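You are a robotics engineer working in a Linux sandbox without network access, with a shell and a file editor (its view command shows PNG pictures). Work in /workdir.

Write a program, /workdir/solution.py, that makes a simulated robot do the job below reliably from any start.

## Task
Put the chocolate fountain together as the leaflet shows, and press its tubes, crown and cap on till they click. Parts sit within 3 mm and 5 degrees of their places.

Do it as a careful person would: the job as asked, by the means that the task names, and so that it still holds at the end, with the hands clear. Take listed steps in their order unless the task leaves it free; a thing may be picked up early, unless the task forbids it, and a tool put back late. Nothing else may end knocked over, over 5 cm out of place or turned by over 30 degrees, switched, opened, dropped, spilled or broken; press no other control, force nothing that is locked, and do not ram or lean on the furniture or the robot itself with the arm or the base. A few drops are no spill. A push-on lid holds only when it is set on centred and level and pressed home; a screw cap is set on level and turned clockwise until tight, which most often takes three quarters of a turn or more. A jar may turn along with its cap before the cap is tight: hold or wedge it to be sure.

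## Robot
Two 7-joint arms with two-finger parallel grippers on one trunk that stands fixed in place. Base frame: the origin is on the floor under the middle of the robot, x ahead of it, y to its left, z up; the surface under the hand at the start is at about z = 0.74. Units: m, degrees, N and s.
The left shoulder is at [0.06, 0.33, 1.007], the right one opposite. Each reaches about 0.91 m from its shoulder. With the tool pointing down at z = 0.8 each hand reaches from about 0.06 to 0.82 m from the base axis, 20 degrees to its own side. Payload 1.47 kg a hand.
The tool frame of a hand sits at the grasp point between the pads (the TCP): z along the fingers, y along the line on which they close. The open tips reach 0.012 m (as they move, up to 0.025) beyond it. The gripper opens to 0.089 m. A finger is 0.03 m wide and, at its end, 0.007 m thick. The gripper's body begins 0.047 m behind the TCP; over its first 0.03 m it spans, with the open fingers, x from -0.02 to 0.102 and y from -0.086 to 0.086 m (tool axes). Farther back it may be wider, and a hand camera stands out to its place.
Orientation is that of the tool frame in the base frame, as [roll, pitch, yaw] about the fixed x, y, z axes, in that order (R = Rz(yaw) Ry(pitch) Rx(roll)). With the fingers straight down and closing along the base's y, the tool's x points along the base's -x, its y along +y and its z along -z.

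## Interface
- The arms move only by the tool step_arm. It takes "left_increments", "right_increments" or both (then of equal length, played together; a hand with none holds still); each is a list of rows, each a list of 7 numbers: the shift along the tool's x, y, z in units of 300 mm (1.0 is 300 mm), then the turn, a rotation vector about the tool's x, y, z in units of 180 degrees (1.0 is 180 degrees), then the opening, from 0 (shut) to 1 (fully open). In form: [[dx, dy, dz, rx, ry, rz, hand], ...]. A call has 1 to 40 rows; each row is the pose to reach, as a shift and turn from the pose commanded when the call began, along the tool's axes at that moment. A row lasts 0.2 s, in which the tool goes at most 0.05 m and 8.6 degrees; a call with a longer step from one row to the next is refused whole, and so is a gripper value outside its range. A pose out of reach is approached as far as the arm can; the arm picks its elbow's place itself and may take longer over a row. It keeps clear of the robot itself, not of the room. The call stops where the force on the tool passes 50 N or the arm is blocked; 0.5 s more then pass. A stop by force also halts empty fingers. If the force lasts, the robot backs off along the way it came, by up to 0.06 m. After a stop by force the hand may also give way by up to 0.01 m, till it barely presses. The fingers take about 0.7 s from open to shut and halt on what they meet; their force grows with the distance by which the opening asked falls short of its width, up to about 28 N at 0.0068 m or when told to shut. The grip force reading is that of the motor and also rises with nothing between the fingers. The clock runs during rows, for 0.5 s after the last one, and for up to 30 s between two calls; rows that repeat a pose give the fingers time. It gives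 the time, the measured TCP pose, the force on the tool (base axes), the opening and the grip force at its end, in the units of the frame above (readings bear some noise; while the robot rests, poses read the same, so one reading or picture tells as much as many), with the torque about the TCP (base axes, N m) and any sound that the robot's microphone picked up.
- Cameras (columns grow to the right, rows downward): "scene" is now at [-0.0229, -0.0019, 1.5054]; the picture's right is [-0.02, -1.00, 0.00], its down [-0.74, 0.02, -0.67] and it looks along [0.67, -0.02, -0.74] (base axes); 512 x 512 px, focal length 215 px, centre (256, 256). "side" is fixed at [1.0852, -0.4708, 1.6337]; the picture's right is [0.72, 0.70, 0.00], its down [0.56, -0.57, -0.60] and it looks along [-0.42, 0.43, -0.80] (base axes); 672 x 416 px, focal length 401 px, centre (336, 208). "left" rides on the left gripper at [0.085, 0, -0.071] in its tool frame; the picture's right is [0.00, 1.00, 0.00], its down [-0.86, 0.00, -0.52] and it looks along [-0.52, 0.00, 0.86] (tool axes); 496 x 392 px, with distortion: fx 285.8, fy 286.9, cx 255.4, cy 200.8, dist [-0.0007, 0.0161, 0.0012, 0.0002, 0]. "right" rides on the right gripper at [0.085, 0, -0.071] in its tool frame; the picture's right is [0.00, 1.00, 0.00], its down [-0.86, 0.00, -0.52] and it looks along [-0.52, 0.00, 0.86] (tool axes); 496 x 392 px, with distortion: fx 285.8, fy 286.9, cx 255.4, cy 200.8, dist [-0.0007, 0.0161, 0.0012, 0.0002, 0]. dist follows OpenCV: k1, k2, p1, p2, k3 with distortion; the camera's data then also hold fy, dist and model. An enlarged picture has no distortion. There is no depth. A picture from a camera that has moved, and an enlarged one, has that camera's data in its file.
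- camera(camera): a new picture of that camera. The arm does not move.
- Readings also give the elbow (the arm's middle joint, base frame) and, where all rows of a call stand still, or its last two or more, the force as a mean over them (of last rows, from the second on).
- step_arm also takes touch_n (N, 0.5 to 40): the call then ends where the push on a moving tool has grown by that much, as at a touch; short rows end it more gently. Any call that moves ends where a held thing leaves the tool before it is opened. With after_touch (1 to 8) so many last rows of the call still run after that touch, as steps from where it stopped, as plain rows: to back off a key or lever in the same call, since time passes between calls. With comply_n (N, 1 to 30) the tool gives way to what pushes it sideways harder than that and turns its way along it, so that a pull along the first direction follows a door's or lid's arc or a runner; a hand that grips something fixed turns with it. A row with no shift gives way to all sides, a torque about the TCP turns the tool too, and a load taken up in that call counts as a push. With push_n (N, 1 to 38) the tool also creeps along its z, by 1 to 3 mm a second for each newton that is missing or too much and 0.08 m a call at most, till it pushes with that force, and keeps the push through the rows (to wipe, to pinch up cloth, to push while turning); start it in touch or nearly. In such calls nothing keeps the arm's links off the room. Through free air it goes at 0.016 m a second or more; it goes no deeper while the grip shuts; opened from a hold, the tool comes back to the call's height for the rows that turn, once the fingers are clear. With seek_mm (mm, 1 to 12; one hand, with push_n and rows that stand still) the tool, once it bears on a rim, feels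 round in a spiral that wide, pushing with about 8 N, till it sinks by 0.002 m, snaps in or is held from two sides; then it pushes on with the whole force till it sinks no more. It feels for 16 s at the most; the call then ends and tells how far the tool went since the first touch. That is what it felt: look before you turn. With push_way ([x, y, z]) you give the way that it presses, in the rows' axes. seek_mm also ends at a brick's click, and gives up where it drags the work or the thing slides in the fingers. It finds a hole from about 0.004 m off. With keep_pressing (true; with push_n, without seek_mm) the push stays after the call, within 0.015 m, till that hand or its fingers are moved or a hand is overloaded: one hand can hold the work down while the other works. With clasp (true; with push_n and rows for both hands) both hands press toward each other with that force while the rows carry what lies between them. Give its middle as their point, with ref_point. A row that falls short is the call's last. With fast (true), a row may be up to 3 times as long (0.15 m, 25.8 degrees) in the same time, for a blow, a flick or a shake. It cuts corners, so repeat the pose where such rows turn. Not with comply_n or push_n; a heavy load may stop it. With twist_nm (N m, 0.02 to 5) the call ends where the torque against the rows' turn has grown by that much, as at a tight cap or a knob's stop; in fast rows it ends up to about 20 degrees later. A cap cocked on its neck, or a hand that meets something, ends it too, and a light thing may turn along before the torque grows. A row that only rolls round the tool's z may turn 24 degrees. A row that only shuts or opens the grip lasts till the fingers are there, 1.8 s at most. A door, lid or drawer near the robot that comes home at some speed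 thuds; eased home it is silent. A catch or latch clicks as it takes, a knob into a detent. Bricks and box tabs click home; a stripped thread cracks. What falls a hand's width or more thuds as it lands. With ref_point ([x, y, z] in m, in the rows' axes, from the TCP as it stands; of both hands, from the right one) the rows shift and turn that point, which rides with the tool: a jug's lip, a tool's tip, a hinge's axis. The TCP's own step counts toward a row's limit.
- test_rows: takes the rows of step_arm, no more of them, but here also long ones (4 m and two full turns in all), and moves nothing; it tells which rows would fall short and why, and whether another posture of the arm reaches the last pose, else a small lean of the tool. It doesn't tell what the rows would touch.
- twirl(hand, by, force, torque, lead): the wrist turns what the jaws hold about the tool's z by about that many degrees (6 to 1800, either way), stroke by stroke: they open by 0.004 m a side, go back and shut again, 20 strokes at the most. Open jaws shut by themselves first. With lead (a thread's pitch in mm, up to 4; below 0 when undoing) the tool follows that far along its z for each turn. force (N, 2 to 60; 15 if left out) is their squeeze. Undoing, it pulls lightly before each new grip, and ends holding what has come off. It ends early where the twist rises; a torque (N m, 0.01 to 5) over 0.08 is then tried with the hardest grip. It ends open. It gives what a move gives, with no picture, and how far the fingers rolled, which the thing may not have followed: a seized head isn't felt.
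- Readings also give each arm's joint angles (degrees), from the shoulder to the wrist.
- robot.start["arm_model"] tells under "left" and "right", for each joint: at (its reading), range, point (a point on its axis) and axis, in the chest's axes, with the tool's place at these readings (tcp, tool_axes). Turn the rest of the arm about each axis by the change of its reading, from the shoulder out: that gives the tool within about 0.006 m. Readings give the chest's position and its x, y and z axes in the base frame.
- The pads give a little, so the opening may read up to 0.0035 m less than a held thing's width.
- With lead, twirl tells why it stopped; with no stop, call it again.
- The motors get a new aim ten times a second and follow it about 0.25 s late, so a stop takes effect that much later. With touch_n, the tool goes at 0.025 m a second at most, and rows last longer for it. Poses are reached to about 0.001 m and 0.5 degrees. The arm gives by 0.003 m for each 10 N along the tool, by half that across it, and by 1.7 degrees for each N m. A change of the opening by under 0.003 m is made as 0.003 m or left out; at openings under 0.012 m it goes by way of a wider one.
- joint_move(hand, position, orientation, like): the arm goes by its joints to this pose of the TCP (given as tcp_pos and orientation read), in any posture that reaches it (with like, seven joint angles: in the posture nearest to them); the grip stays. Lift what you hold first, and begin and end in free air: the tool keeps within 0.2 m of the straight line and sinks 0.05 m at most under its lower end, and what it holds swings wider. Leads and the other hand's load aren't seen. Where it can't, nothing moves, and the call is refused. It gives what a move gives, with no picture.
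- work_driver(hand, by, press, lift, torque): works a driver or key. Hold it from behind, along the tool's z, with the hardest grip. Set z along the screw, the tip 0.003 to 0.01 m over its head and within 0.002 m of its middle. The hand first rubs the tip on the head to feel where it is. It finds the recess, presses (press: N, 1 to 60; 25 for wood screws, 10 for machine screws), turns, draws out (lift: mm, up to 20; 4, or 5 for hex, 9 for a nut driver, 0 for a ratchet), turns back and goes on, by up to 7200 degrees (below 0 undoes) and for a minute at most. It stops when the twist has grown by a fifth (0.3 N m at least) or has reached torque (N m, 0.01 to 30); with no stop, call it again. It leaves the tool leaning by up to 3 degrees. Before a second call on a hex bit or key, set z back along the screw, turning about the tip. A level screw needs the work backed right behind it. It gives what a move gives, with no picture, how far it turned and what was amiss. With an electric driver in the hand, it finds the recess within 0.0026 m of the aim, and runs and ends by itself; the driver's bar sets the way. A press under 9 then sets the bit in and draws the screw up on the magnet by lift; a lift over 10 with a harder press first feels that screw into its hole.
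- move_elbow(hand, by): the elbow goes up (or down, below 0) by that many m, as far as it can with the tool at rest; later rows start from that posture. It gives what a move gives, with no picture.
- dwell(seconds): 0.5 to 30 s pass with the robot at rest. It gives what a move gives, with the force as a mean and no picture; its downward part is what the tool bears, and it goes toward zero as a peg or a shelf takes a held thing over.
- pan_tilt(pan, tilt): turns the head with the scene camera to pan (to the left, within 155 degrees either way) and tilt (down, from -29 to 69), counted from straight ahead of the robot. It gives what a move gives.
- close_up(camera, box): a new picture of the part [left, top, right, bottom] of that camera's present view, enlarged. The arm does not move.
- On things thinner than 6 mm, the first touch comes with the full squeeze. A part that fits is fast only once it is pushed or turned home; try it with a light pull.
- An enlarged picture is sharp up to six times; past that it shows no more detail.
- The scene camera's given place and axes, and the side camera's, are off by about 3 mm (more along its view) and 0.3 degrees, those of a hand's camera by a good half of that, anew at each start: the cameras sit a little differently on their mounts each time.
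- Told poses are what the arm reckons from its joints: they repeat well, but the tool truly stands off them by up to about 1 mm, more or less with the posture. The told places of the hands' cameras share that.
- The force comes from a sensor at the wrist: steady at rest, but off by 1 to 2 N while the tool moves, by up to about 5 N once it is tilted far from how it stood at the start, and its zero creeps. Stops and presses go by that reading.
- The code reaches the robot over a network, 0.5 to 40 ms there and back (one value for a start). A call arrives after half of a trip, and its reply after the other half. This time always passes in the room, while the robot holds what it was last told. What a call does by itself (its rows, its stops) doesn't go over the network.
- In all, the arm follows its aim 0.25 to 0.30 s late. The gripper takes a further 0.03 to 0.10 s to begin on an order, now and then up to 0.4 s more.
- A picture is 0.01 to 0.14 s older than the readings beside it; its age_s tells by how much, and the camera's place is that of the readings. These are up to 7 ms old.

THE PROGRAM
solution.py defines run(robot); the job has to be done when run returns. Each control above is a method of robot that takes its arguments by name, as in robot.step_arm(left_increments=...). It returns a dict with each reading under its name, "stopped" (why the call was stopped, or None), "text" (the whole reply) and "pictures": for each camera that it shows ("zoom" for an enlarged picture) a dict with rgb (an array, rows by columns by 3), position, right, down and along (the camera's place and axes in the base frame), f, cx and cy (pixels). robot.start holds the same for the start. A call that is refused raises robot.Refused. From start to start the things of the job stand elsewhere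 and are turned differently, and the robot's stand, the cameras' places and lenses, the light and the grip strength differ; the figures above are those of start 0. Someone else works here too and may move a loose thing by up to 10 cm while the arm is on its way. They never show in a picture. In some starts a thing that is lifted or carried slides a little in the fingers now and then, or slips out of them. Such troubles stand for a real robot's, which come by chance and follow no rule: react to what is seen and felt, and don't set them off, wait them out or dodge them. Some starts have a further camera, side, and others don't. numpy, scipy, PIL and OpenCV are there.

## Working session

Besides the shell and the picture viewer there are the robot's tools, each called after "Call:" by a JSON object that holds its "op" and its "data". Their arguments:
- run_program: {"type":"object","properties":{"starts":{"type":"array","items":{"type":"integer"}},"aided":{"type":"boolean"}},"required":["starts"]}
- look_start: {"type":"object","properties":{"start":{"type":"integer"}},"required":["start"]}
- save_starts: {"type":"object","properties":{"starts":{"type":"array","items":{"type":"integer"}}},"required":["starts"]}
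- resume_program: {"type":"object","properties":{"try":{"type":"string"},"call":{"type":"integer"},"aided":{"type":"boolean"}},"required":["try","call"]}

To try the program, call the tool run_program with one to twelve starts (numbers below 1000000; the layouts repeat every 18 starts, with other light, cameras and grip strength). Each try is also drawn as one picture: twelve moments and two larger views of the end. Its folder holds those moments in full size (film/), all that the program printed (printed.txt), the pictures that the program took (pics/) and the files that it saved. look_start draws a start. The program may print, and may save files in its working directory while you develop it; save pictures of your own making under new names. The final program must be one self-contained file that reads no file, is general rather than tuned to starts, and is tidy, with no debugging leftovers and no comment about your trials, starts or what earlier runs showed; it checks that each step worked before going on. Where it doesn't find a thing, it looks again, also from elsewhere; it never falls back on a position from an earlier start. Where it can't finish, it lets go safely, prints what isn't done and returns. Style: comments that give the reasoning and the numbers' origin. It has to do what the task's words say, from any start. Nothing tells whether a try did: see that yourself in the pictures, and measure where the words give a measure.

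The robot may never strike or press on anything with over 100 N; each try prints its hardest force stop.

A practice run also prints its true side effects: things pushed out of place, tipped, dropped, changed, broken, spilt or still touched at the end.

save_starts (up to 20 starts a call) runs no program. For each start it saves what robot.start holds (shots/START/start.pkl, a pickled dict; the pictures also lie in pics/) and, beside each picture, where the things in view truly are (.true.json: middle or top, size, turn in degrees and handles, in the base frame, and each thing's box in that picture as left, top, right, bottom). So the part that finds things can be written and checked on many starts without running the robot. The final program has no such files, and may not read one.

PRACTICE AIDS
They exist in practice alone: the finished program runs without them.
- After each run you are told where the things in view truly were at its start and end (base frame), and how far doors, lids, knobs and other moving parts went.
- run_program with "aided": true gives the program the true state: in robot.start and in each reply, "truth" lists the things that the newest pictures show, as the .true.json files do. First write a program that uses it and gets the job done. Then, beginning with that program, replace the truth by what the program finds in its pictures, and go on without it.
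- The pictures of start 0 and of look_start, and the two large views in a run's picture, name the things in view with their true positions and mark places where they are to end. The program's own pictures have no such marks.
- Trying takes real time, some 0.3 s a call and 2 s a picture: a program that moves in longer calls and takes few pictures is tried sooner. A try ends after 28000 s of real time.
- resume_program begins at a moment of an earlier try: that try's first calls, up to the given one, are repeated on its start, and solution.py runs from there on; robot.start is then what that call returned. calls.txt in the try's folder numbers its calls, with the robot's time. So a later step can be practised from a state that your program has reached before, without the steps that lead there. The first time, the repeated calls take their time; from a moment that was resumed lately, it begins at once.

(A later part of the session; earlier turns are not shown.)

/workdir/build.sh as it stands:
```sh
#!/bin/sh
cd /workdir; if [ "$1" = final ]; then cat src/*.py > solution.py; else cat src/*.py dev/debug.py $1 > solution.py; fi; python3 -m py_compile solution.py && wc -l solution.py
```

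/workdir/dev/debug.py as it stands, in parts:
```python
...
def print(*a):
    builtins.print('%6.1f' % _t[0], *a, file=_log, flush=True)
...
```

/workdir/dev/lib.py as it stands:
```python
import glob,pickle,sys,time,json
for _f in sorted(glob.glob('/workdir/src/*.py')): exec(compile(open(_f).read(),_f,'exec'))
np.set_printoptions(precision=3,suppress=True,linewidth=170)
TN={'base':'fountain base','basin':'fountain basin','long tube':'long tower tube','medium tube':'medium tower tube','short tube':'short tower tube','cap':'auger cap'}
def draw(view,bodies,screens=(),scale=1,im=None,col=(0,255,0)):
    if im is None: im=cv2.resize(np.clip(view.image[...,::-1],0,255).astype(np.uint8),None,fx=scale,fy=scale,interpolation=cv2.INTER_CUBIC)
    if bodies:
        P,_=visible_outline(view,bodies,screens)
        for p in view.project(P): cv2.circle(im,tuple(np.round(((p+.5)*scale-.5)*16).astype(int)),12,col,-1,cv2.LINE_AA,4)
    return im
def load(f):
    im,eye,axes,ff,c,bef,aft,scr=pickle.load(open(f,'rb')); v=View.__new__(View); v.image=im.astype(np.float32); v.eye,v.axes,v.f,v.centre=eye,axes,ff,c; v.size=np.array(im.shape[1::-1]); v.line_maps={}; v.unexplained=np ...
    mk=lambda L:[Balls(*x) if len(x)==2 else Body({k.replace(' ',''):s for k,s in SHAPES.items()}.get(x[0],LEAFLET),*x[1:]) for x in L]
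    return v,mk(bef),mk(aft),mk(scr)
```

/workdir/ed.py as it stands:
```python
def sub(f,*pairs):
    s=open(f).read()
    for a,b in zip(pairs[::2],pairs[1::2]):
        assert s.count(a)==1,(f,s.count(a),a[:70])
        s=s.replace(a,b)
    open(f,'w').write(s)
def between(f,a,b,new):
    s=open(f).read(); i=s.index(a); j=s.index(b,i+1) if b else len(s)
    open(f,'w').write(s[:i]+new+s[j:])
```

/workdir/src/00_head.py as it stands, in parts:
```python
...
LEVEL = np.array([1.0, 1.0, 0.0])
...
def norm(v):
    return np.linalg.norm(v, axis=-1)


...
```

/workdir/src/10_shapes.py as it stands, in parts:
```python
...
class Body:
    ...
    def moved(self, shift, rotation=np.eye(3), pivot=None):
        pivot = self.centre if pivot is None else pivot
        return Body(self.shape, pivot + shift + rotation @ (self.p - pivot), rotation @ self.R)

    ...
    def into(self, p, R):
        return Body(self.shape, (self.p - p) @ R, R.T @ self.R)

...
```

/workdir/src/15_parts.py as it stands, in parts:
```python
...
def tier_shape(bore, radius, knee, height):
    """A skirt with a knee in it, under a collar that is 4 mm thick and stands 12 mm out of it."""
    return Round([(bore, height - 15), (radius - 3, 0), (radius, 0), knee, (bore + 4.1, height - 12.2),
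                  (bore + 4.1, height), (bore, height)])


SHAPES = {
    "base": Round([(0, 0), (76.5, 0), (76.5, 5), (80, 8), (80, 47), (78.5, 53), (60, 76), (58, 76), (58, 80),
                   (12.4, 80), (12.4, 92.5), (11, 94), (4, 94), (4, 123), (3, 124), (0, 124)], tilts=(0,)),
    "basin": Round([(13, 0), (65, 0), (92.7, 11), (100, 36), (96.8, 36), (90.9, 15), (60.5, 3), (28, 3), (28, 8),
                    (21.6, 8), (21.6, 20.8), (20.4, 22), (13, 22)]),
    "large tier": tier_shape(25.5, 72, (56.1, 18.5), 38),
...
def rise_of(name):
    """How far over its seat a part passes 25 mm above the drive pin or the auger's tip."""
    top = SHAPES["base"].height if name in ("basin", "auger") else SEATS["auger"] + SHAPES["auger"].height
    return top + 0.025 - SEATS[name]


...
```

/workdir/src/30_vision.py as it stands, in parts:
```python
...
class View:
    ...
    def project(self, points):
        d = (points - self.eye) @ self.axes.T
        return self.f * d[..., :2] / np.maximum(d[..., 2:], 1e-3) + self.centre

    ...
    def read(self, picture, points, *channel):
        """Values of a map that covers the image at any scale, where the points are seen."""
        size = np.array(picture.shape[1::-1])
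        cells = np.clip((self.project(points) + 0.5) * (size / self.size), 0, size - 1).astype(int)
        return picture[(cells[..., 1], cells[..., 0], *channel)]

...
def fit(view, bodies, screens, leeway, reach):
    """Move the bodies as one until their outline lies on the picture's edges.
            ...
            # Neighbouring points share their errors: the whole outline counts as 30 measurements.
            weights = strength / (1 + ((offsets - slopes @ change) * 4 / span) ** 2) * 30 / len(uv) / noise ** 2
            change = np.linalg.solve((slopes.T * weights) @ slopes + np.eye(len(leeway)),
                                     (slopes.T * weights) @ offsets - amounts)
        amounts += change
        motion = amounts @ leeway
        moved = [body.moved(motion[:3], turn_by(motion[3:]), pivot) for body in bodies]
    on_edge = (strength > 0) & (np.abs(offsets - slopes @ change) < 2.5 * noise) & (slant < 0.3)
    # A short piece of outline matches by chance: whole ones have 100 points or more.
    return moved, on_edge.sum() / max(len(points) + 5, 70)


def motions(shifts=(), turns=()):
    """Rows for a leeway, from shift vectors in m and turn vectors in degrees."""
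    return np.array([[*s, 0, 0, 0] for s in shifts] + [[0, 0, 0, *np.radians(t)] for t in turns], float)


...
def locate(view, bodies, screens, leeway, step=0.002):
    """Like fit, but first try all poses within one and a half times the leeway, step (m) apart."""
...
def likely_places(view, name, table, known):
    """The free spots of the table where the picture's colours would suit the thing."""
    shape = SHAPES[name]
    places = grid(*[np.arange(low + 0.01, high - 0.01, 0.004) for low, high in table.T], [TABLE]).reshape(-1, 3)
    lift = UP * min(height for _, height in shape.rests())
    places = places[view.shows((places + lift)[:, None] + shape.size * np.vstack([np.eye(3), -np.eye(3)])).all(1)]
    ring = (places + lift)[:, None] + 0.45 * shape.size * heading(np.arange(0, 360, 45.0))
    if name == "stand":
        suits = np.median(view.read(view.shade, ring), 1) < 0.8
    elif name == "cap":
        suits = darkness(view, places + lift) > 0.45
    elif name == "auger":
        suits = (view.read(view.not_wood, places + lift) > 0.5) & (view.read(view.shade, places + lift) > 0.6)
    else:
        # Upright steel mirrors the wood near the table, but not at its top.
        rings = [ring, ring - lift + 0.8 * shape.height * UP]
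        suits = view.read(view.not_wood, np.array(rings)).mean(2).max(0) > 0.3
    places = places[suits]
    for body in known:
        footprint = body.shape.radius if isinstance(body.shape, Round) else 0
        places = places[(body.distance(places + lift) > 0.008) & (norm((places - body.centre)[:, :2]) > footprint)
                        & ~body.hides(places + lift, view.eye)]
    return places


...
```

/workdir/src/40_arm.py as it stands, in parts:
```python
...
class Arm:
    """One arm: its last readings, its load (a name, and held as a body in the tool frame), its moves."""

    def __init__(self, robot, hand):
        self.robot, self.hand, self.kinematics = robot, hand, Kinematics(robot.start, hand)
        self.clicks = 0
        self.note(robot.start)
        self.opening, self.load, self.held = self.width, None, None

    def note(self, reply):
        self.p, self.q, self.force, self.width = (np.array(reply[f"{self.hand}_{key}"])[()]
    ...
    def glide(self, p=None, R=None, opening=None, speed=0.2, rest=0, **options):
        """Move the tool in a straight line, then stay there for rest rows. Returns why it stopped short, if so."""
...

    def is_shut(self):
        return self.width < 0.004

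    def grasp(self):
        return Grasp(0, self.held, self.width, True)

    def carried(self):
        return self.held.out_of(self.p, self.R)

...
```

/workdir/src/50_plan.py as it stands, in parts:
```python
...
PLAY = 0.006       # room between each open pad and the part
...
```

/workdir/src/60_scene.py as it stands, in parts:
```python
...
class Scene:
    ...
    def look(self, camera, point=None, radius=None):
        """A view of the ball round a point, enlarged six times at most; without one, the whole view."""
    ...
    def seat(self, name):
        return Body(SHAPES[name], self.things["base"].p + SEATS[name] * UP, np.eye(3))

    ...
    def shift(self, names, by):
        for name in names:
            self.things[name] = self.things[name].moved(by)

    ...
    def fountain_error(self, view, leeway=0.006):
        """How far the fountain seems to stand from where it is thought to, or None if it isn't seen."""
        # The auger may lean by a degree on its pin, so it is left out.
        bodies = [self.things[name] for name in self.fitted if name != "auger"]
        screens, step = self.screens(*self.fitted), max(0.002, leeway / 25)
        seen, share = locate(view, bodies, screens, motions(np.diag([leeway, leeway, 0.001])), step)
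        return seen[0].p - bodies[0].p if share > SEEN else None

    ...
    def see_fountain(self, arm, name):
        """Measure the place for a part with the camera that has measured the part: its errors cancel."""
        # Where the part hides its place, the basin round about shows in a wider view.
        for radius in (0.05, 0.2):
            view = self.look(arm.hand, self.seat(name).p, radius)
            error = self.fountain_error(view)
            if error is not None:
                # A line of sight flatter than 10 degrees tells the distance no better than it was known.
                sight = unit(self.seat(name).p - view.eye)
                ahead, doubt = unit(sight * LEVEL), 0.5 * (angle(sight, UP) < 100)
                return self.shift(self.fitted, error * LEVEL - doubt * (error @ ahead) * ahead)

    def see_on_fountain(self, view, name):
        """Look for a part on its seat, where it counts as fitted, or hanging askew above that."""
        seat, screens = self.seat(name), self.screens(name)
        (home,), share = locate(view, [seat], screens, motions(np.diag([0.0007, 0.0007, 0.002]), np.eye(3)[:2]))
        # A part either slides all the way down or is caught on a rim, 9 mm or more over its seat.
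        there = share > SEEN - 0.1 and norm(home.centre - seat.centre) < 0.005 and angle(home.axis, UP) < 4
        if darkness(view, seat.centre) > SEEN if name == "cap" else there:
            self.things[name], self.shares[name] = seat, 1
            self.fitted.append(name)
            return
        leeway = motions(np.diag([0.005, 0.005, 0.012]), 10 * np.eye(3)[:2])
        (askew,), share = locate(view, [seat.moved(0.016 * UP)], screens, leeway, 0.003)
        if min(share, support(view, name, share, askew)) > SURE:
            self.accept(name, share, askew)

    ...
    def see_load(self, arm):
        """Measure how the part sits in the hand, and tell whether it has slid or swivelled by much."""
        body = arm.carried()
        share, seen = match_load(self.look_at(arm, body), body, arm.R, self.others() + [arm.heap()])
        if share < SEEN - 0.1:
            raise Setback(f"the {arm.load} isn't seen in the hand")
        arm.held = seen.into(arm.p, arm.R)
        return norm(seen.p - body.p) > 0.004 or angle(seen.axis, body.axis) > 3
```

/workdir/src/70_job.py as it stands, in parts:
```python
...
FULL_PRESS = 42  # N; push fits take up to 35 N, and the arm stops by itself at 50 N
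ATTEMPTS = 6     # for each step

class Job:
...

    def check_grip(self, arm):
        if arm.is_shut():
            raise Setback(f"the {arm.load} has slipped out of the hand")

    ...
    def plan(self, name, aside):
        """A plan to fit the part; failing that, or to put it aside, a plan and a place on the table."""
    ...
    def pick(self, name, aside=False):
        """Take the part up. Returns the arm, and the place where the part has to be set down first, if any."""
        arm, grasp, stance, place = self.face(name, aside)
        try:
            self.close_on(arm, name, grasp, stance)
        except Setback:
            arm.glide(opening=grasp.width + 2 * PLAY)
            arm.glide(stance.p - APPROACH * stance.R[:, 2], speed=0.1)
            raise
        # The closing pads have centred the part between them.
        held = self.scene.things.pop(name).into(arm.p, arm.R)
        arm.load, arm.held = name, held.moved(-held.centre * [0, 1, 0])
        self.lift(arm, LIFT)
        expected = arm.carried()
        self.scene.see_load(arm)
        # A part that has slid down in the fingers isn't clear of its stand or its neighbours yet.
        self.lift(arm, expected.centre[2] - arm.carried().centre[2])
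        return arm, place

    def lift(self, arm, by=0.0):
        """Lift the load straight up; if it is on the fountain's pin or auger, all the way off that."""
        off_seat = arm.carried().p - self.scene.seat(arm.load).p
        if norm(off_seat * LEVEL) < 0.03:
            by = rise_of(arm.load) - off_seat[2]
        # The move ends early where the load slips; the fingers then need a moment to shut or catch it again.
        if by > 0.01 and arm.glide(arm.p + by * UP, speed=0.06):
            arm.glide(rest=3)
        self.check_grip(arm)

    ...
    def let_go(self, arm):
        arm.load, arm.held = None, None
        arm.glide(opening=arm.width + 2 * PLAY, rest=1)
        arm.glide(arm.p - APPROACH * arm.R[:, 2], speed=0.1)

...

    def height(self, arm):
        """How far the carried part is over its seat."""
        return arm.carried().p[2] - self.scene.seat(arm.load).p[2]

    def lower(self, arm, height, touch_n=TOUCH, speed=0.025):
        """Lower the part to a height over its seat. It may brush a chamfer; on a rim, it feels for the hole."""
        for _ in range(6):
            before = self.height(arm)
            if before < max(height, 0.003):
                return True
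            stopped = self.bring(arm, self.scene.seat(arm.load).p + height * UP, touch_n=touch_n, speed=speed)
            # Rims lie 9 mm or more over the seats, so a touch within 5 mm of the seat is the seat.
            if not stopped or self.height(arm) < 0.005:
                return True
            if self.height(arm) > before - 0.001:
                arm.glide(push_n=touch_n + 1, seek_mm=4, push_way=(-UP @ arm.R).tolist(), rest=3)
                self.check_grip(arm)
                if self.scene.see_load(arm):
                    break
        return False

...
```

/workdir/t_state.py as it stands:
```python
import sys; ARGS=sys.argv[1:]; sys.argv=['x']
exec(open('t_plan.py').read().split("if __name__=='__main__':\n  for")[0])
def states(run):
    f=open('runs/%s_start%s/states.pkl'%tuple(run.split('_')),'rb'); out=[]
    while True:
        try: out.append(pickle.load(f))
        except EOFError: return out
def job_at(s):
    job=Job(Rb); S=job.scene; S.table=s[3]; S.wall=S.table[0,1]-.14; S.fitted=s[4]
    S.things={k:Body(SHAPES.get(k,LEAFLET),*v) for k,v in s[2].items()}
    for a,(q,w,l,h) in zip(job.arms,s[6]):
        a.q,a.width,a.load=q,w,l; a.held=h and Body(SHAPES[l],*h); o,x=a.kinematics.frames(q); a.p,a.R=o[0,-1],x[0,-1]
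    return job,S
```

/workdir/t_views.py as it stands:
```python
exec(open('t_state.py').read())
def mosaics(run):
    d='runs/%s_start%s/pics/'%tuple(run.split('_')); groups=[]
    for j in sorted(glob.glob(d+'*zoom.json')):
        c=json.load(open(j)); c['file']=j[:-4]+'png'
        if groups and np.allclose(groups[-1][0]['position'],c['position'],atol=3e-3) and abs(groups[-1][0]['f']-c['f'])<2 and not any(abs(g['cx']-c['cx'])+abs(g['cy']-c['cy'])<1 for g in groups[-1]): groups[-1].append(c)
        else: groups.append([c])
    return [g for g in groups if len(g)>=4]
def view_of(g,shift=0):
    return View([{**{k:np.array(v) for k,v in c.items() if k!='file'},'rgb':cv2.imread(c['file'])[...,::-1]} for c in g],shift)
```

View /workdir/pics/m.png

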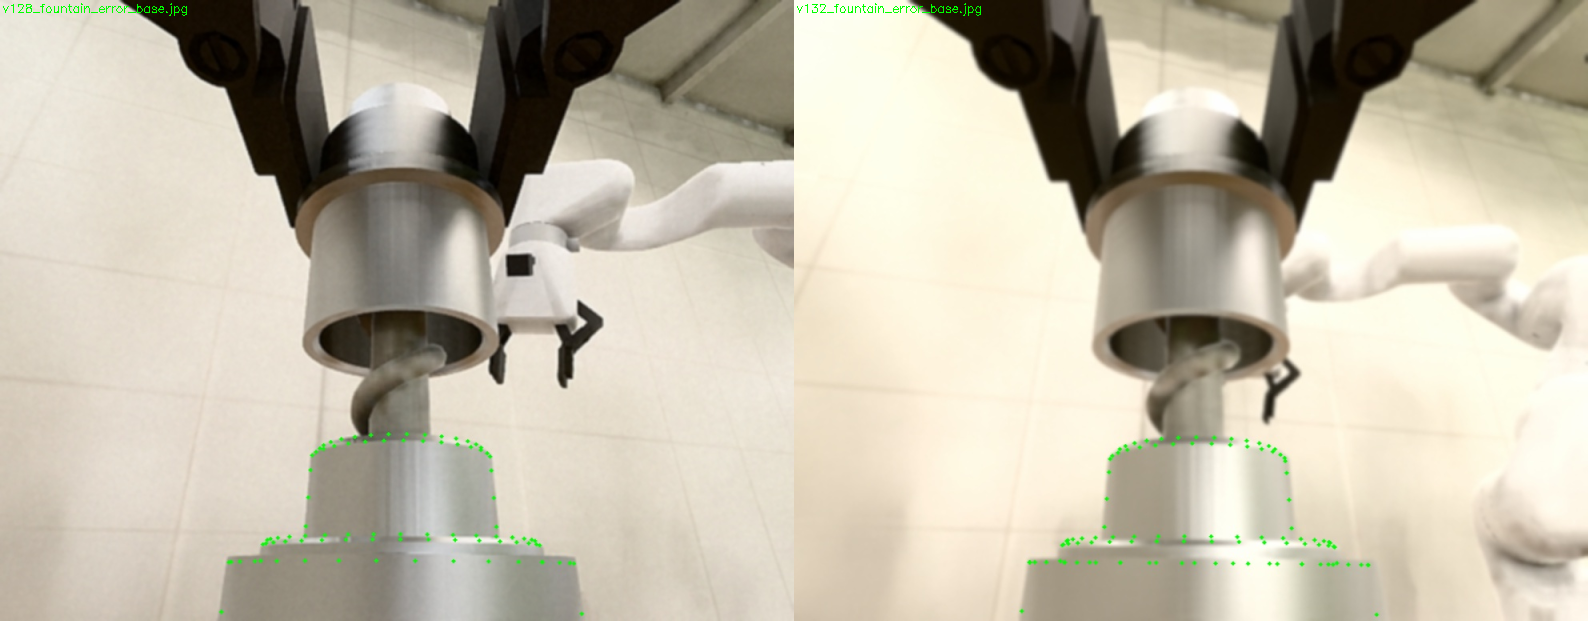

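```bash
cd /workdir && cat > t_x.py <<'EOF'
exec(open('dev/lib.py').read())
import collections
R=collections.defaultdict(list)
for f in sorted(glob.glob('runs/029*/v*fountain_error*.jpg')):
    v,b,a,s=load(f.split('_fountain')[0]+'.pkl')
    if v.eye[2]>1.4 or len(a)<4: continue
    x=a[-1]; nm=[k for k in SHAPES if SHAPES[k] is x.shape][0]
    if 'tier' not in nm: continue
    (t,),sh=locate(v,[a[-2]],s+a[:-2]+[x],motions(np.diag([.003,.003,.002])))
    x=x.moved(t.p-a[-2].p)
    (r,),sh2=fit(v,[x],s+a[:-2]+[t],motions(np.diag([.0003,.0003,.002])),.002)
    R[nm].append('%.1f'%(1000*(r.p-x.p)[2]))
for k in R: print(k,R[k])
EOF
python3 t_x.py
```

```text
large tier ['-0.1', '-0.0', '1.0', '1.0', '0.0', '0.0', '1.0', '0.8', '0.8']
medium tier ['1.0', '1.0', '1.0', '1.0', '1.0', '0.0', '0.0', '1.0', '1.0']
small tier ['0.9', '0.9', '0.9', '1.0', '1.0', '1.0', '1.1', '0.9', '0.9']
```

```bash
cd /workdir && cat > e_.py <<'EOF'
from ed import *
sub('src/15_parts.py','(bore, height - 15)','(bore, height - 16)','0.117','0.118','0.178','0.179','0.229','0.230')
sub('src/30_vision.py','''    # A short piece of outline matches by chance: whole ones have 100 points or more.
    return moved, on_edge.sum() / max(len(points) + 5, 70)''','''    # Each free motion brings some points onto edges by chance, so a short piece of outline counts for less.
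    return moved, on_edge.sum() / max(len(points) + 5, 12 * len(leeway))''')
between('src/60_scene.py','''            view = self.look(arm.hand, self.seat(name).p, radius)''','    def see_on_fountain','''            error = self.fountain_error(self.look(arm.hand, self.seat(name).p, radius))
            if error is not None:
                return self.shift(self.fitted, error * LEVEL)

''')
sub('src/50_plan.py','''    if name == "cap":
        # Held end to end, the cap can be fetched with the hand leaning far over, as from under the basin.
''','''    if name == "cap" or "tube" in name:
        # Held end to end, these can be fetched with the hand leaning far over, as from under the basin.
''')
sub('src/40_arm.py','''        self.opening, self.load, self.held = self.width, None, None
''','''        self.opening, self.load, self.held, self.grip = self.width, None, None, None
''','''    """One arm: its last readings, its load (a name, and held as a body in the tool frame), its moves."""
''','''    """One arm, with its last readings and its moves.

    load is the name of the part in its hand, held that part in the tool frame, and grip its width there.
    """
''','''    def is_shut(self):
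        return self.width < 0.004

''','')
sub('src/60_scene.py','''        arm.held = seen.into(arm.p, arm.R)
''','''        arm.held, arm.grip = seen.into(arm.p, arm.R), arm.width
''')
sub('src/70_job.py','''    def check_grip(self, arm):
        if arm.is_shut():
''','''    def off_seat(self, arm):
        return arm.carried().p - self.scene.seat(arm.load).p

    def is_over_fountain(self, arm):
        return norm(self.off_seat(arm) * LEVEL) < 0.03

    def has_lost_load(self, arm):
        """Empty fingers shut, unless they are round the fountain's auger or one of its tubes."""
        return arm.width < (arm.grip - 0.004 if self.is_over_fountain(arm) else 0.004)

    def check_grip(self, arm):
        if self.has_lost_load(arm):
''','''        arm.load, arm.held = name, held.moved(-held.centre * [0, 1, 0])
''','''        arm.load, arm.held, arm.grip = name, held.moved(-held.centre * [0, 1, 0]), arm.width
''','''        off_seat = arm.carried().p - self.scene.seat(arm.load).p
        if norm(off_seat * LEVEL) < 0.03:
            by = rise_of(arm.load) - off_seat[2]
''','''        if self.is_over_fountain(arm):
            by = rise_of(arm.load) - self.off_seat(arm)[2]
''','''        arm.glide(opening=arm.width + 2 * PLAY, rest=1)''','''        arm.glide(opening=arm.grip + 2 * PLAY, rest=1)''',
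'''    def height(self, arm):
        """How far the carried part is over its seat."""
        return arm.carried().p[2] - self.scene.seat(arm.load).p[2]

''','','before = self.height(arm)','before = self.off_seat(arm)[2]','''            # Rims lie 9 mm or more over the seats, so a touch within 5 mm of the seat is the seat.
            if not stopped or self.height(arm) < 0.005:
                return True
            if self.height(arm) > before - 0.001:
''','''            after = self.off_seat(arm)[2]
            # Rims lie 9 mm or more over the seats, so a touch within 5 mm of the seat is the seat.
            if not stopped or after < 0.005:
                return True
            if after > before - 0.001:
''','''                if arm.is_shut():''','''                if self.has_lost_load(arm):''','ATTEMPTS = 6 ','ATTEMPTS = 8 ')
EOF
python3 e_.py; grep -n "is_shut\|self.height(" src/*.py; cat > t_x.py <<'EOF'
exec(open('t_state.py').read())
for run,name in (('030_220','long tube'),('030_216','small tier')):
    s=[x for x in states(run) if x[0]=='pick'][-1]; job,S=job_at(s); b=S.things[name]
    print(b.centre-S.things['base'].p,b.axis)
    try:
        t=time.time(); p,pl=job.plan(name,False); print(p.cost,p.arm.hand,p.grasp.width,pl and pl.centre,time.time()-t)
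    except Setback as e: print(e,time.time()-t)
EOF
python3 t_x.py
```

```text
[0.104 0.041 0.028] [ 0.37  -0.926  0.082]
9.001561462474994 left 0.084 [ 0.295 -0.075  0.768] 39.349339723587036
[ 0.134 -0.202  0.016] [ 0. -0. -1.]
there is no way to take hold of the small tier 0.3540608882904053
```

```bash
cd /workdir && ./build.sh
```

```text
1836 solution.py
```

Call:
{"op": "run_program", "data": {"starts": [218,229,230,231,232,233,234,236,237,238]}}

```text
start 218: the program ran to its end; ended at 551 s after 411 calls; force stops 0; side effects: none; picture: runs/031_start218/film.png
truly, at the start (base frame, m): fountain base middle [0.418, 0.179, 0.802], turned 157.0 degrees; fountain basin middle [0.617, 0.456, 0.758], turned -91.0 degrees; auger middle [0.621, -0.124, 0.873], turned -91.0 degrees; large tier middle [0.431, -0.057, 0.759], turned -112.0 degrees; medium tier middle [0.442, -0.249, 0.757], turned -8.0 degrees; small tier middle [0.863, -0.145, 0.756], turned 29.0 degrees; long tower tube middle [0.798, 0.053, 0.768], turned -32.0 degrees; medium tower tube middle [0.593, 0.259, 0.766], turned 33.0 degrees; short tower tube middle [0.716, 0.264, 0.762], turned 151.0 degrees; crown middle [0.571, -0.414, 0.756], turned 127.0 degrees; auger cap middle [0.591, 0.053, 0.749], turned 159.0 degrees; auger stand middle [0.621, -0.124, 0.766], turned -91.0 degrees
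truly, at the end (base frame, m): fountain base middle [0.418, 0.179, 0.802], turned 157.0 degrees; fountain basin middle [0.418, 0.179, 0.838], turned -111.0 degrees; auger middle [0.418, 0.179, 0.944], turned -21.0 degrees; large tier middle [0.417, 0.179, 0.877], turned -110.0 degrees; medium tier middle [0.418, 0.179, 0.937], turned -8.0 degrees; small tier middle [0.418, 0.18, 0.986], turned 96.0 degrees; long tower tube middle [0.418, 0.179, 0.87], turned 29.0 degrees; medium tower tube middle [0.418, 0.179, 0.934], turned 70.0 degrees; short tower tube middle [0.418, 0.179, 0.987], turned -107.0 degrees; crown middle [0.418, 0.179, 1.021], turned 166.0 degrees; auger cap middle [0.418, 0.179, 1.053], turned -40.0 degrees
t 551 cpu 84 clicks 5 seeks 0 !! put the arm was stopped on its way (stopped (right hand): the held th; The fountain is together.

start 229: the program ran to its end; ended at 572 s after 426 calls; force stops 0; side effects: none; picture: runs/031_start229/film.png
truly, at the start (base frame, m): fountain base middle [0.7, 0.065, 0.802], turned -87.0 degrees; fountain basin middle [0.531, 0.325, 0.758], turned -95.0 degrees; auger middle [0.783, -0.108, 0.873], turned -105.0 degrees; large tier middle [0.47, -0.045, 0.759], turned 71.0 degrees; medium tier middle [0.404, -0.385, 0.757], turned 51.0 degrees; small tier middle [0.677, -0.224, 0.756], turned -89.0 degrees; long tower tube middle [0.729, 0.202, 0.782], turned -102.0 degrees; medium tower tube middle [0.748, 0.295, 0.776], turned -101.0 degrees; short tower tube middle [0.711, 0.418, 0.762], turned 27.0 degrees; crown middle [0.634, -0.094, 0.756], turned 161.0 degrees; auger cap middle [0.51, 0.121, 0.749], turned -20.0 degrees
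truly, at the end (base frame, m): fountain base middle [0.7, 0.065, 0.802], turned -87.0 degrees; fountain basin middle [0.699, 0.065, 0.838], turned -104.0 degrees; auger middle [0.7, 0.065, 0.944], turned -97.0 degrees; large tier middle [0.7, 0.065, 0.877], turned 102.0 degrees; medium tier middle [0.699, 0.066, 0.937], turned 81.0 degrees; small tier middle [0.699, 0.066, 0.986], turned -59.0 degrees; long tower tube middle [0.699, 0.065, 0.87], turned -86.0 degrees; medium tower tube middle [0.699, 0.065, 0.934], turned -115.0 degrees; short tower tube middle [0.699, 0.065, 0.987], turned -50.0 degrees; crown middle [0.699, 0.065, 1.021], turned 160.0 degrees; auger cap middle [0.7, 0.065, 1.053], turned -160.0 degrees
t 572 cpu 86 clicks 5 seeks 1 !! pick the short tube has slipped out of the hand; The fountain is together.

start 230: the program ran to its end; ended at 541 s after 383 calls; force stops 0; side effects: none; picture: runs/031_start230/film.png
truly, at the start (base frame, m): fountain base middle [0.511, -0.115, 0.802], turned 5.0 degrees; fountain basin middle [0.419, 0.133, 0.758], turned -139.0 degrees; auger middle [0.681, -0.265, 0.873], turned -70.0 degrees; large tier middle [0.499, -0.3, 0.759], turned 9.0 degrees; medium tier middle [0.417, -0.486, 0.757], turned -163.0 degrees; small tier middle [0.797, -0.186, 0.756], turned 2.0 degrees; long tower tube middle [0.755, -0.019, 0.768], turned 163.0 degrees; medium tower tube middle [0.648, -0.014, 0.766], turned -78.0 degrees; short tower tube middle [0.715, 0.233, 0.762], turned -127.0 degrees; crown middle [0.707, -0.405, 0.756], turned -93.0 degrees; auger cap middle [0.643, 0.066, 0.749], turned 100.0 degrees; auger stand middle [0.681, -0.265, 0.766], turned -70.0 degrees
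truly, at the end (base frame, m): fountain base middle [0.511, -0.115, 0.802], turned 5.0 degrees; fountain basin middle [0.51, -0.115, 0.838], turned 170.0 degrees; auger middle [0.511, -0.115, 0.944], turned -59.0 degrees; large tier middle [0.51, -0.115, 0.877], turned 18.0 degrees; medium tier middle [0.51, -0.116, 0.937], turned -143.0 degrees; small tier middle [0.51, -0.116, 0.986], turned 32.0 degrees; long tower tube middle [0.51, -0.115, 0.87], turned -90.0 degrees; medium tower tube middle [0.51, -0.115, 0.934], turned -160.0 degrees; short tower tube middle [0.51, -0.115, 0.987], turned 29.0 degrees; crown middle [0.51, -0.115, 1.021], turned -53.0 degrees; auger cap middle [0.511, -0.115, 1.053], turned 70.0 degrees
t 541 cpu 76 clicks 5 seeks 1 The fountain is together.

start 231: the program ran to its end; ended at 624 s after 418 calls; force stops 0; side effects: none; picture: runs/031_start231/film.png
truly, at the start (base frame, m): fountain base middle [0.464, 0.015, 0.802], turned 56.0 degrees; fountain basin middle [0.509, 0.278, 0.758], turned 89.0 degrees; auger middle [0.728, -0.11, 0.873], turned -59.0 degrees; large tier middle [0.556, -0.193, 0.759], turned -91.0 degrees; medium tier middle [0.412, -0.383, 0.757], turned -52.0 degrees; small tier middle [0.631, -0.367, 0.756], turned -108.0 degrees; long tower tube middle [0.74, 0.284, 0.768], turned -168.0 degrees; medium tower tube middle [0.703, 0.011, 0.766], turned -80.0 degrees; short tower tube middle [0.644, 0.461, 0.762], turned -174.0 degrees; crown middle [0.671, -0.481, 0.756], turned 9.0 degrees; auger cap middle [0.842, -0.024, 0.749], turned 67.0 degrees
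truly, at the end (base frame, m): fountain base middle [0.464, 0.015, 0.802], turned 56.0 degrees; fountain basin middle [0.463, 0.015, 0.838], turned 59.0 degrees; auger middle [0.464, 0.015, 0.944], turned -59.0 degrees; large tier middle [0.464, 0.016, 0.877], turned -71.0 degrees; medium tier middle [0.464, 0.015, 0.937], turned -31.0 degrees; small tier middle [0.463, 0.016, 0.986], turned -78.0 degrees; long tower tube middle [0.463, 0.015, 0.87], turned 62.0 degrees; medium tower tube middle [0.463, 0.015, 0.934], turned -160.0 degrees; short tower tube middle [0.463, 0.015, 0.987], turned 61.0 degrees; crown middle [0.463, 0.015, 1.021], turned 79.0 degrees; auger cap middle [0.464, 0.015, 1.053], turned -81.0 degrees
t 624 cpu 130 clicks 5 seeks 0 The fountain is together.

start 232: the program ran to its end; ended at 624 s after 461 calls; force stops 0; side effects: none; picture: runs/031_start232/film.png
truly, at the start (base frame, m): fountain base middle [0.378, 0.063, 0.802], turned 81.0 degrees; fountain basin middle [0.521, 0.348, 0.758], turned -95.0 degrees; auger middle [0.696, -0.104, 0.873], turned -89.0 degrees; large tier middle [0.483, -0.136, 0.759], turned 94.0 degrees; medium tier middle [0.522, -0.334, 0.757], turned -166.0 degrees; small tier middle [0.746, -0.309, 0.756], turned 102.0 degrees; long tower tube middle [0.801, 0.02, 0.768], turned 27.0 degrees; medium tower tube middle [0.697, 0.278, 0.766], turned 135.0 degrees; short tower tube middle [0.717, 0.467, 0.762], turned -40.0 degrees; crown middle [0.886, -0.089, 0.756], turned 95.0 degrees; auger cap middle [0.619, -0.049, 0.749], turned -77.0 degrees; auger stand middle [0.696, -0.104, 0.766], turned -89.0 degrees
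truly, at the end (base frame, m): fountain base middle [0.378, 0.063, 0.802], turned 81.0 degrees; fountain basin middle [0.377, 0.064, 0.838], turned -134.0 degrees; auger middle [0.377, 0.063, 0.944], turned -96.0 degrees; large tier middle [0.377, 0.064, 0.877], turned 116.0 degrees; medium tier middle [0.377, 0.063, 0.937], turned -117.0 degrees; small tier middle [0.377, 0.064, 0.986], turned 162.0 degrees; long tower tube middle [0.377, 0.064, 0.87], turned -34.0 degrees; medium tower tube middle [0.377, 0.064, 0.934], turned 20.0 degrees; short tower tube middle [0.377, 0.064, 0.987], turned -177.0 degrees; crown middle [0.377, 0.064, 1.021], turned 145.0 degrees; auger cap middle [0.377, 0.063, 1.053], turned -49.0 degrees
t 624 cpu 88 clicks 5 seeks 1 !! pick the large tier has slipped out of the hand; !! pick the medium tier has slipped out of the hand; !! pick the short tube has slipped out of the hand; The fountain is together.

start 233: the program ran to its end; ended at 529 s after 380 calls; force stops 0; side effects: none; picture: runs/031_start233/film.png
truly, at the start (base frame, m): fountain base middle [0.478, -0.027, 0.802], turned 98.0 degrees; fountain basin middle [0.534, 0.28, 0.758], turned 82.0 degrees; auger middle [0.733, -0.177, 0.873], turned -106.0 degrees; large tier middle [0.495, -0.228, 0.759], turned 102.0 degrees; medium tier middle [0.441, -0.506, 0.757], turned 179.0 degrees; small tier middle [0.683, -0.35, 0.756], turned 83.0 degrees; long tower tube middle [0.635, -0.022, 0.768], turned -9.0 degrees; medium tower tube middle [0.761, 0.274, 0.766], turned -13.0 degrees; short tower tube middle [0.68, 0.073, 0.762], turned -5.0 degrees; crown middle [0.577, -0.363, 0.756], turned 79.0 degrees; auger cap middle [0.581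, 0.118, 0.749], turned -138.0 degrees
truly, at the end (base frame, m): fountain base middle [0.478, -0.027, 0.802], turned 98.0 degrees; fountain basin middle [0.478, -0.027, 0.838], turned 42.0 degrees; auger middle [0.478, -0.027, 0.944], turned -105.0 degrees; large tier middle [0.478, -0.027, 0.877], turned 121.0 degrees; medium tier middle [0.478, -0.028, 0.937], turned -121.0 degrees; small tier middle [0.477, -0.027, 0.986], turned 123.0 degrees; long tower tube middle [0.478, -0.027, 0.87], turned 41.0 degrees; medium tower tube middle [0.478, -0.027, 0.934], turned 49.0 degrees; short tower tube middle [0.478, -0.027, 0.987], turned -104.0 degrees; crown middle [0.478, -0.027, 1.021], turned 100.0 degrees; auger cap middle [0.478, -0.027, 1.053], turned 60.0 degrees
t 529 cpu 78 clicks 5 seeks 0 The fountain is together.

start 234: the program ran to its end; ended at 621 s after 436 calls; force stops 0; side effects: none; picture: runs/031_start234/film.png
truly, at the start (base frame, m): fountain base middle [0.497, 0.004, 0.802], turned 86.0 degrees; fountain basin middle [0.547, 0.324, 0.758], turned 26.0 degrees; auger middle [0.776, -0.171, 0.873], turned -127.0 degrees; large tier middle [0.606, -0.182, 0.759], turned -95.0 degrees; medium tier middle [0.449, -0.391, 0.757], turned 136.0 degrees; small tier middle [0.675, -0.34, 0.756], turned -98.0 degrees; long tower tube middle [0.781, 0.412, 0.768], turned 42.0 degrees; medium tower tube middle [0.676, 0.068, 0.766], turned 179.0 degrees; short tower tube middle [0.728, 0.183, 0.762], turned 151.0 degrees; crown middle [0.779, -0.407, 0.756], turned -84.0 degrees; auger cap middle [0.459, -0.106, 0.749], turned 175.0 degrees
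truly, at the end (base frame, m): fountain base middle [0.497, 0.004, 0.802], turned 86.0 degrees; fountain basin middle [0.497, 0.005, 0.838], turned -15.0 degrees; auger middle [0.497, 0.004, 0.944], turned -113.0 degrees; large tier middle [0.497, 0.004, 0.877], turned -85.0 degrees; medium tier middle [0.497, 0.004, 0.937], turned 157.0 degrees; small tier middle [0.497, 0.004, 0.986], turned -58.0 degrees; long tower tube middle [0.497, 0.005, 0.87], turned 78.0 degrees; medium tower tube middle [0.497, 0.005, 0.934], turned 61.0 degrees; short tower tube middle [0.497, 0.005, 0.987], turned 43.0 degrees; crown middle [0.497, 0.005, 1.021], turned -24.0 degrees; auger cap middle [0.497, 0.004, 1.053], turned 70.0 degrees
t 622 cpu 114 clicks 5 seeks 0 !! pick the basin has slipped out of the hand; The fountain is together.

start 236: the program ran to its end; ended at 560 s after 397 calls; force stops 0; side effects: none; picture: runs/031_start236/film.png
truly, at the start (base frame, m): fountain base middle [0.418, 0.179, 0.802], turned 157.0 degrees; fountain basin middle [0.617, 0.456, 0.758], turned -91.0 degrees; auger middle [0.621, -0.124, 0.873], turned -91.0 degrees; large tier middle [0.431, -0.057, 0.759], turned -112.0 degrees; medium tier middle [0.442, -0.249, 0.757], turned -8.0 degrees; small tier middle [0.863, -0.145, 0.756], turned 29.0 degrees; long tower tube middle [0.798, 0.053, 0.768], turned -32.0 degrees; medium tower tube middle [0.593, 0.259, 0.766], turned 33.0 degrees; short tower tube middle [0.716, 0.264, 0.762], turned 151.0 degrees; crown middle [0.571, -0.414, 0.756], turned 127.0 degrees; auger cap middle [0.591, 0.053, 0.749], turned 159.0 degrees; auger stand middle [0.621, -0.124, 0.766], turned -91.0 degrees
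truly, at the end (base frame, m): fountain base middle [0.418, 0.179, 0.802], turned 157.0 degrees; fountain basin middle [0.417, 0.179, 0.838], turned -135.0 degrees; auger middle [0.418, 0.179, 0.944], turned -20.0 degrees; large tier middle [0.417, 0.179, 0.877], turned -111.0 degrees; medium tier middle [0.418, 0.179, 0.937], turned 12.0 degrees; small tier middle [0.418, 0.179, 0.986], turned 99.0 degrees; long tower tube middle [0.417, 0.179, 0.87], turned 22.0 degrees; medium tower tube middle [0.417, 0.179, 0.934], turned 71.0 degrees; short tower tube middle [0.417, 0.179, 0.987], turned -117.0 degrees; crown middle [0.417, 0.179, 1.021], turned 171.0 degrees; auger cap middle [0.418, 0.179, 1.053], turned -49.0 degrees
t 560 cpu 84 clicks 5 seeks 0 !! pick the basin isn't where it was; The fountain is together.

start 237: the program ran to its end; ended at 558 s after 403 calls; force stops 0; side effects: none; picture: runs/031_start237/film.png
truly, at the start (base frame, m): fountain base middle [0.615, -0.019, 0.802], turned -92.0 degrees; fountain basin middle [0.556, 0.32, 0.758], turned 134.0 degrees; auger middle [0.708, -0.184, 0.873], turned -84.0 degrees; large tier middle [0.575, -0.2, 0.759], turned -90.0 degrees; medium tier middle [0.662, -0.432, 0.757], turned 95.0 degrees; small tier middle [0.805, -0.302, 0.756], turned 8.0 degrees; long tower tube middle [0.832, -0.109, 0.768], turned -59.0 degrees; medium tower tube middle [0.765, 0.226, 0.766], turned -118.0 degrees; short tower tube middle [0.746, 0.374, 0.762], turned 97.0 degrees; crown middle [0.431, -0.2, 0.756], turned 58.0 degrees; auger cap middle [0.689, 0.112, 0.749], turned 140.0 degrees; auger stand middle [0.708, -0.184, 0.766], turned -84.0 degrees
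truly, at the end (base frame, m): fountain base middle [0.615, -0.019, 0.802], turned -92.0 degrees; fountain basin middle [0.616, -0.019, 0.838], turned 103.0 degrees; auger middle [0.616, -0.019, 0.944], turned -44.0 degrees; large tier middle [0.616, -0.019, 0.877], turned -100.0 degrees; medium tier middle [0.616, -0.019, 0.937], turned 125.0 degrees; small tier middle [0.616, -0.019, 0.986], turned 38.0 degrees; long tower tube middle [0.616, -0.019, 0.87], turned -50.0 degrees; medium tower tube middle [0.616, -0.019, 0.934], turned -117.0 degrees; short tower tube middle [0.616, -0.019, 0.987], turned -140.0 degrees; crown middle [0.616, -0.019, 1.021], turned 16.0 degrees; auger cap middle [0.616, -0.019, 1.053], turned -160.0 degrees
t 558 cpu 78 clicks 5 seeks 0 The fountain is together.

start 238: the program ran to its end; ended at 564 s after 402 calls; force stops 0; side effects: none; picture: runs/031_start238/film.png
truly, at the start (base frame, m): fountain base middle [0.578, 0.032, 0.802], turned -87.0 degrees; fountain basin middle [0.494, 0.346, 0.758], turned 161.0 degrees; auger middle [0.702, -0.123, 0.873], turned -113.0 degrees; large tier middle [0.475, -0.172, 0.759], turned -107.0 degrees; medium tier middle [0.592, -0.363, 0.757], turned 86.0 degrees; small tier middle [0.851, -0.094, 0.756], turned 98.0 degrees; long tower tube middle [0.735, 0.233, 0.768], turned 84.0 degrees; medium tower tube middle [0.802, 0.058, 0.766], turned -44.0 degrees; short tower tube middle [0.673, 0.316, 0.762], turned -131.0 degrees; crown middle [0.623, -0.503, 0.756], turned 21.0 degrees; auger cap middle [0.433, 0.077, 0.749], turned 148.0 degrees
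truly, at the end (base frame, m): fountain base middle [0.578, 0.032, 0.802], turned -87.0 degrees; fountain basin middle [0.577, 0.033, 0.838], turned 122.0 degrees; auger middle [0.578, 0.032, 0.944], turned -75.0 degrees; large tier middle [0.578, 0.033, 0.877], turned -67.0 degrees; medium tier middle [0.577, 0.032, 0.937], turned 136.0 degrees; small tier middle [0.578, 0.032, 0.986], turned 148.0 degrees; long tower tube middle [0.577, 0.033, 0.87], turned 69.0 degrees; medium tower tube middle [0.577, 0.033, 0.934], turned 71.0 degrees; short tower tube middle [0.577, 0.033, 0.987], turned 59.0 degrees; crown middle [0.577, 0.033, 1.021], turned 81.0 degrees; auger cap middle [0.578, 0.032, 1.053], turned -82.0 degrees
t 564 cpu 77 clicks 5 seeks 0 The fountain is together.
```

```bash
cd /workdir && cat > t_x.py <<'EOF'
exec(open('t_views.py').read())
out=[]
runs=['031_234','029_217','031_218','031_237','031_238','030_221']+['029_%d'%i for i in range(222,229)]+['031_%d'%i for i in range(229,234)]
for run in runs:
    s=states(run)[0]; p,R=s[2]['leaflet']
    d='runs/%s_start%s/pics/'%tuple(run.split('_'))
    v=view_of(mosaics(run)[0])
    c=p+np.array([[.135,.21,.265],[.135,-.21,.265],[0,-.21,0],[0,.21,0]])@R.T
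    H=cv2.getPerspectiveTransform(v.project(c).astype(np.float32),np.float32([[0,0],[380,0],[380,270],[0,270]]))
    out.append(cv2.warpPerspective(v.image[...,::-1],H,(380,270)))
out+= [out[0]*0]*2
cv2.imwrite('pics/m.png',np.vstack([np.hstack(out[i:i+4]) for i in range(0,20,4)]))
EOF
python3 t_x.py; ls pics | grep -i leaf
```

```text
Traceback (most recent call last):
  File "/workdir/t_x.py", line 5, in <module>
    s=states(run)[0]; p,R=s[2]['leaflet']
                          ~~~~^^^^^^^^^^^
KeyError: 'leaflet'
```

View /workdir/pics/m.png

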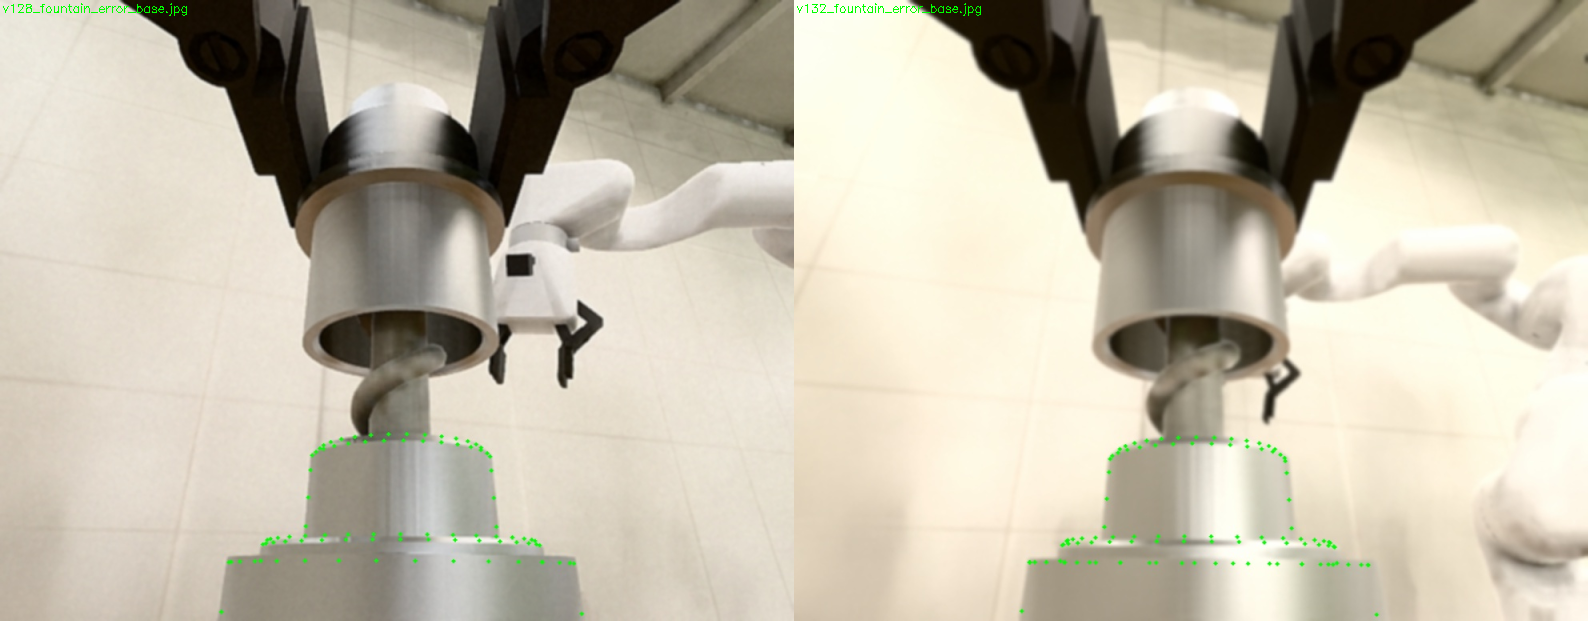

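```bash
cd /workdir && sed -i 's/states(run)\[0\]/states(run)[2]/' t_x.py && python3 t_x.py
```

```text
[ WARN:0@2.665] global loadsave.cpp:1063 imwrite_ Unsupported depth image for selected encoder is fallbacked to CV_8U.
```

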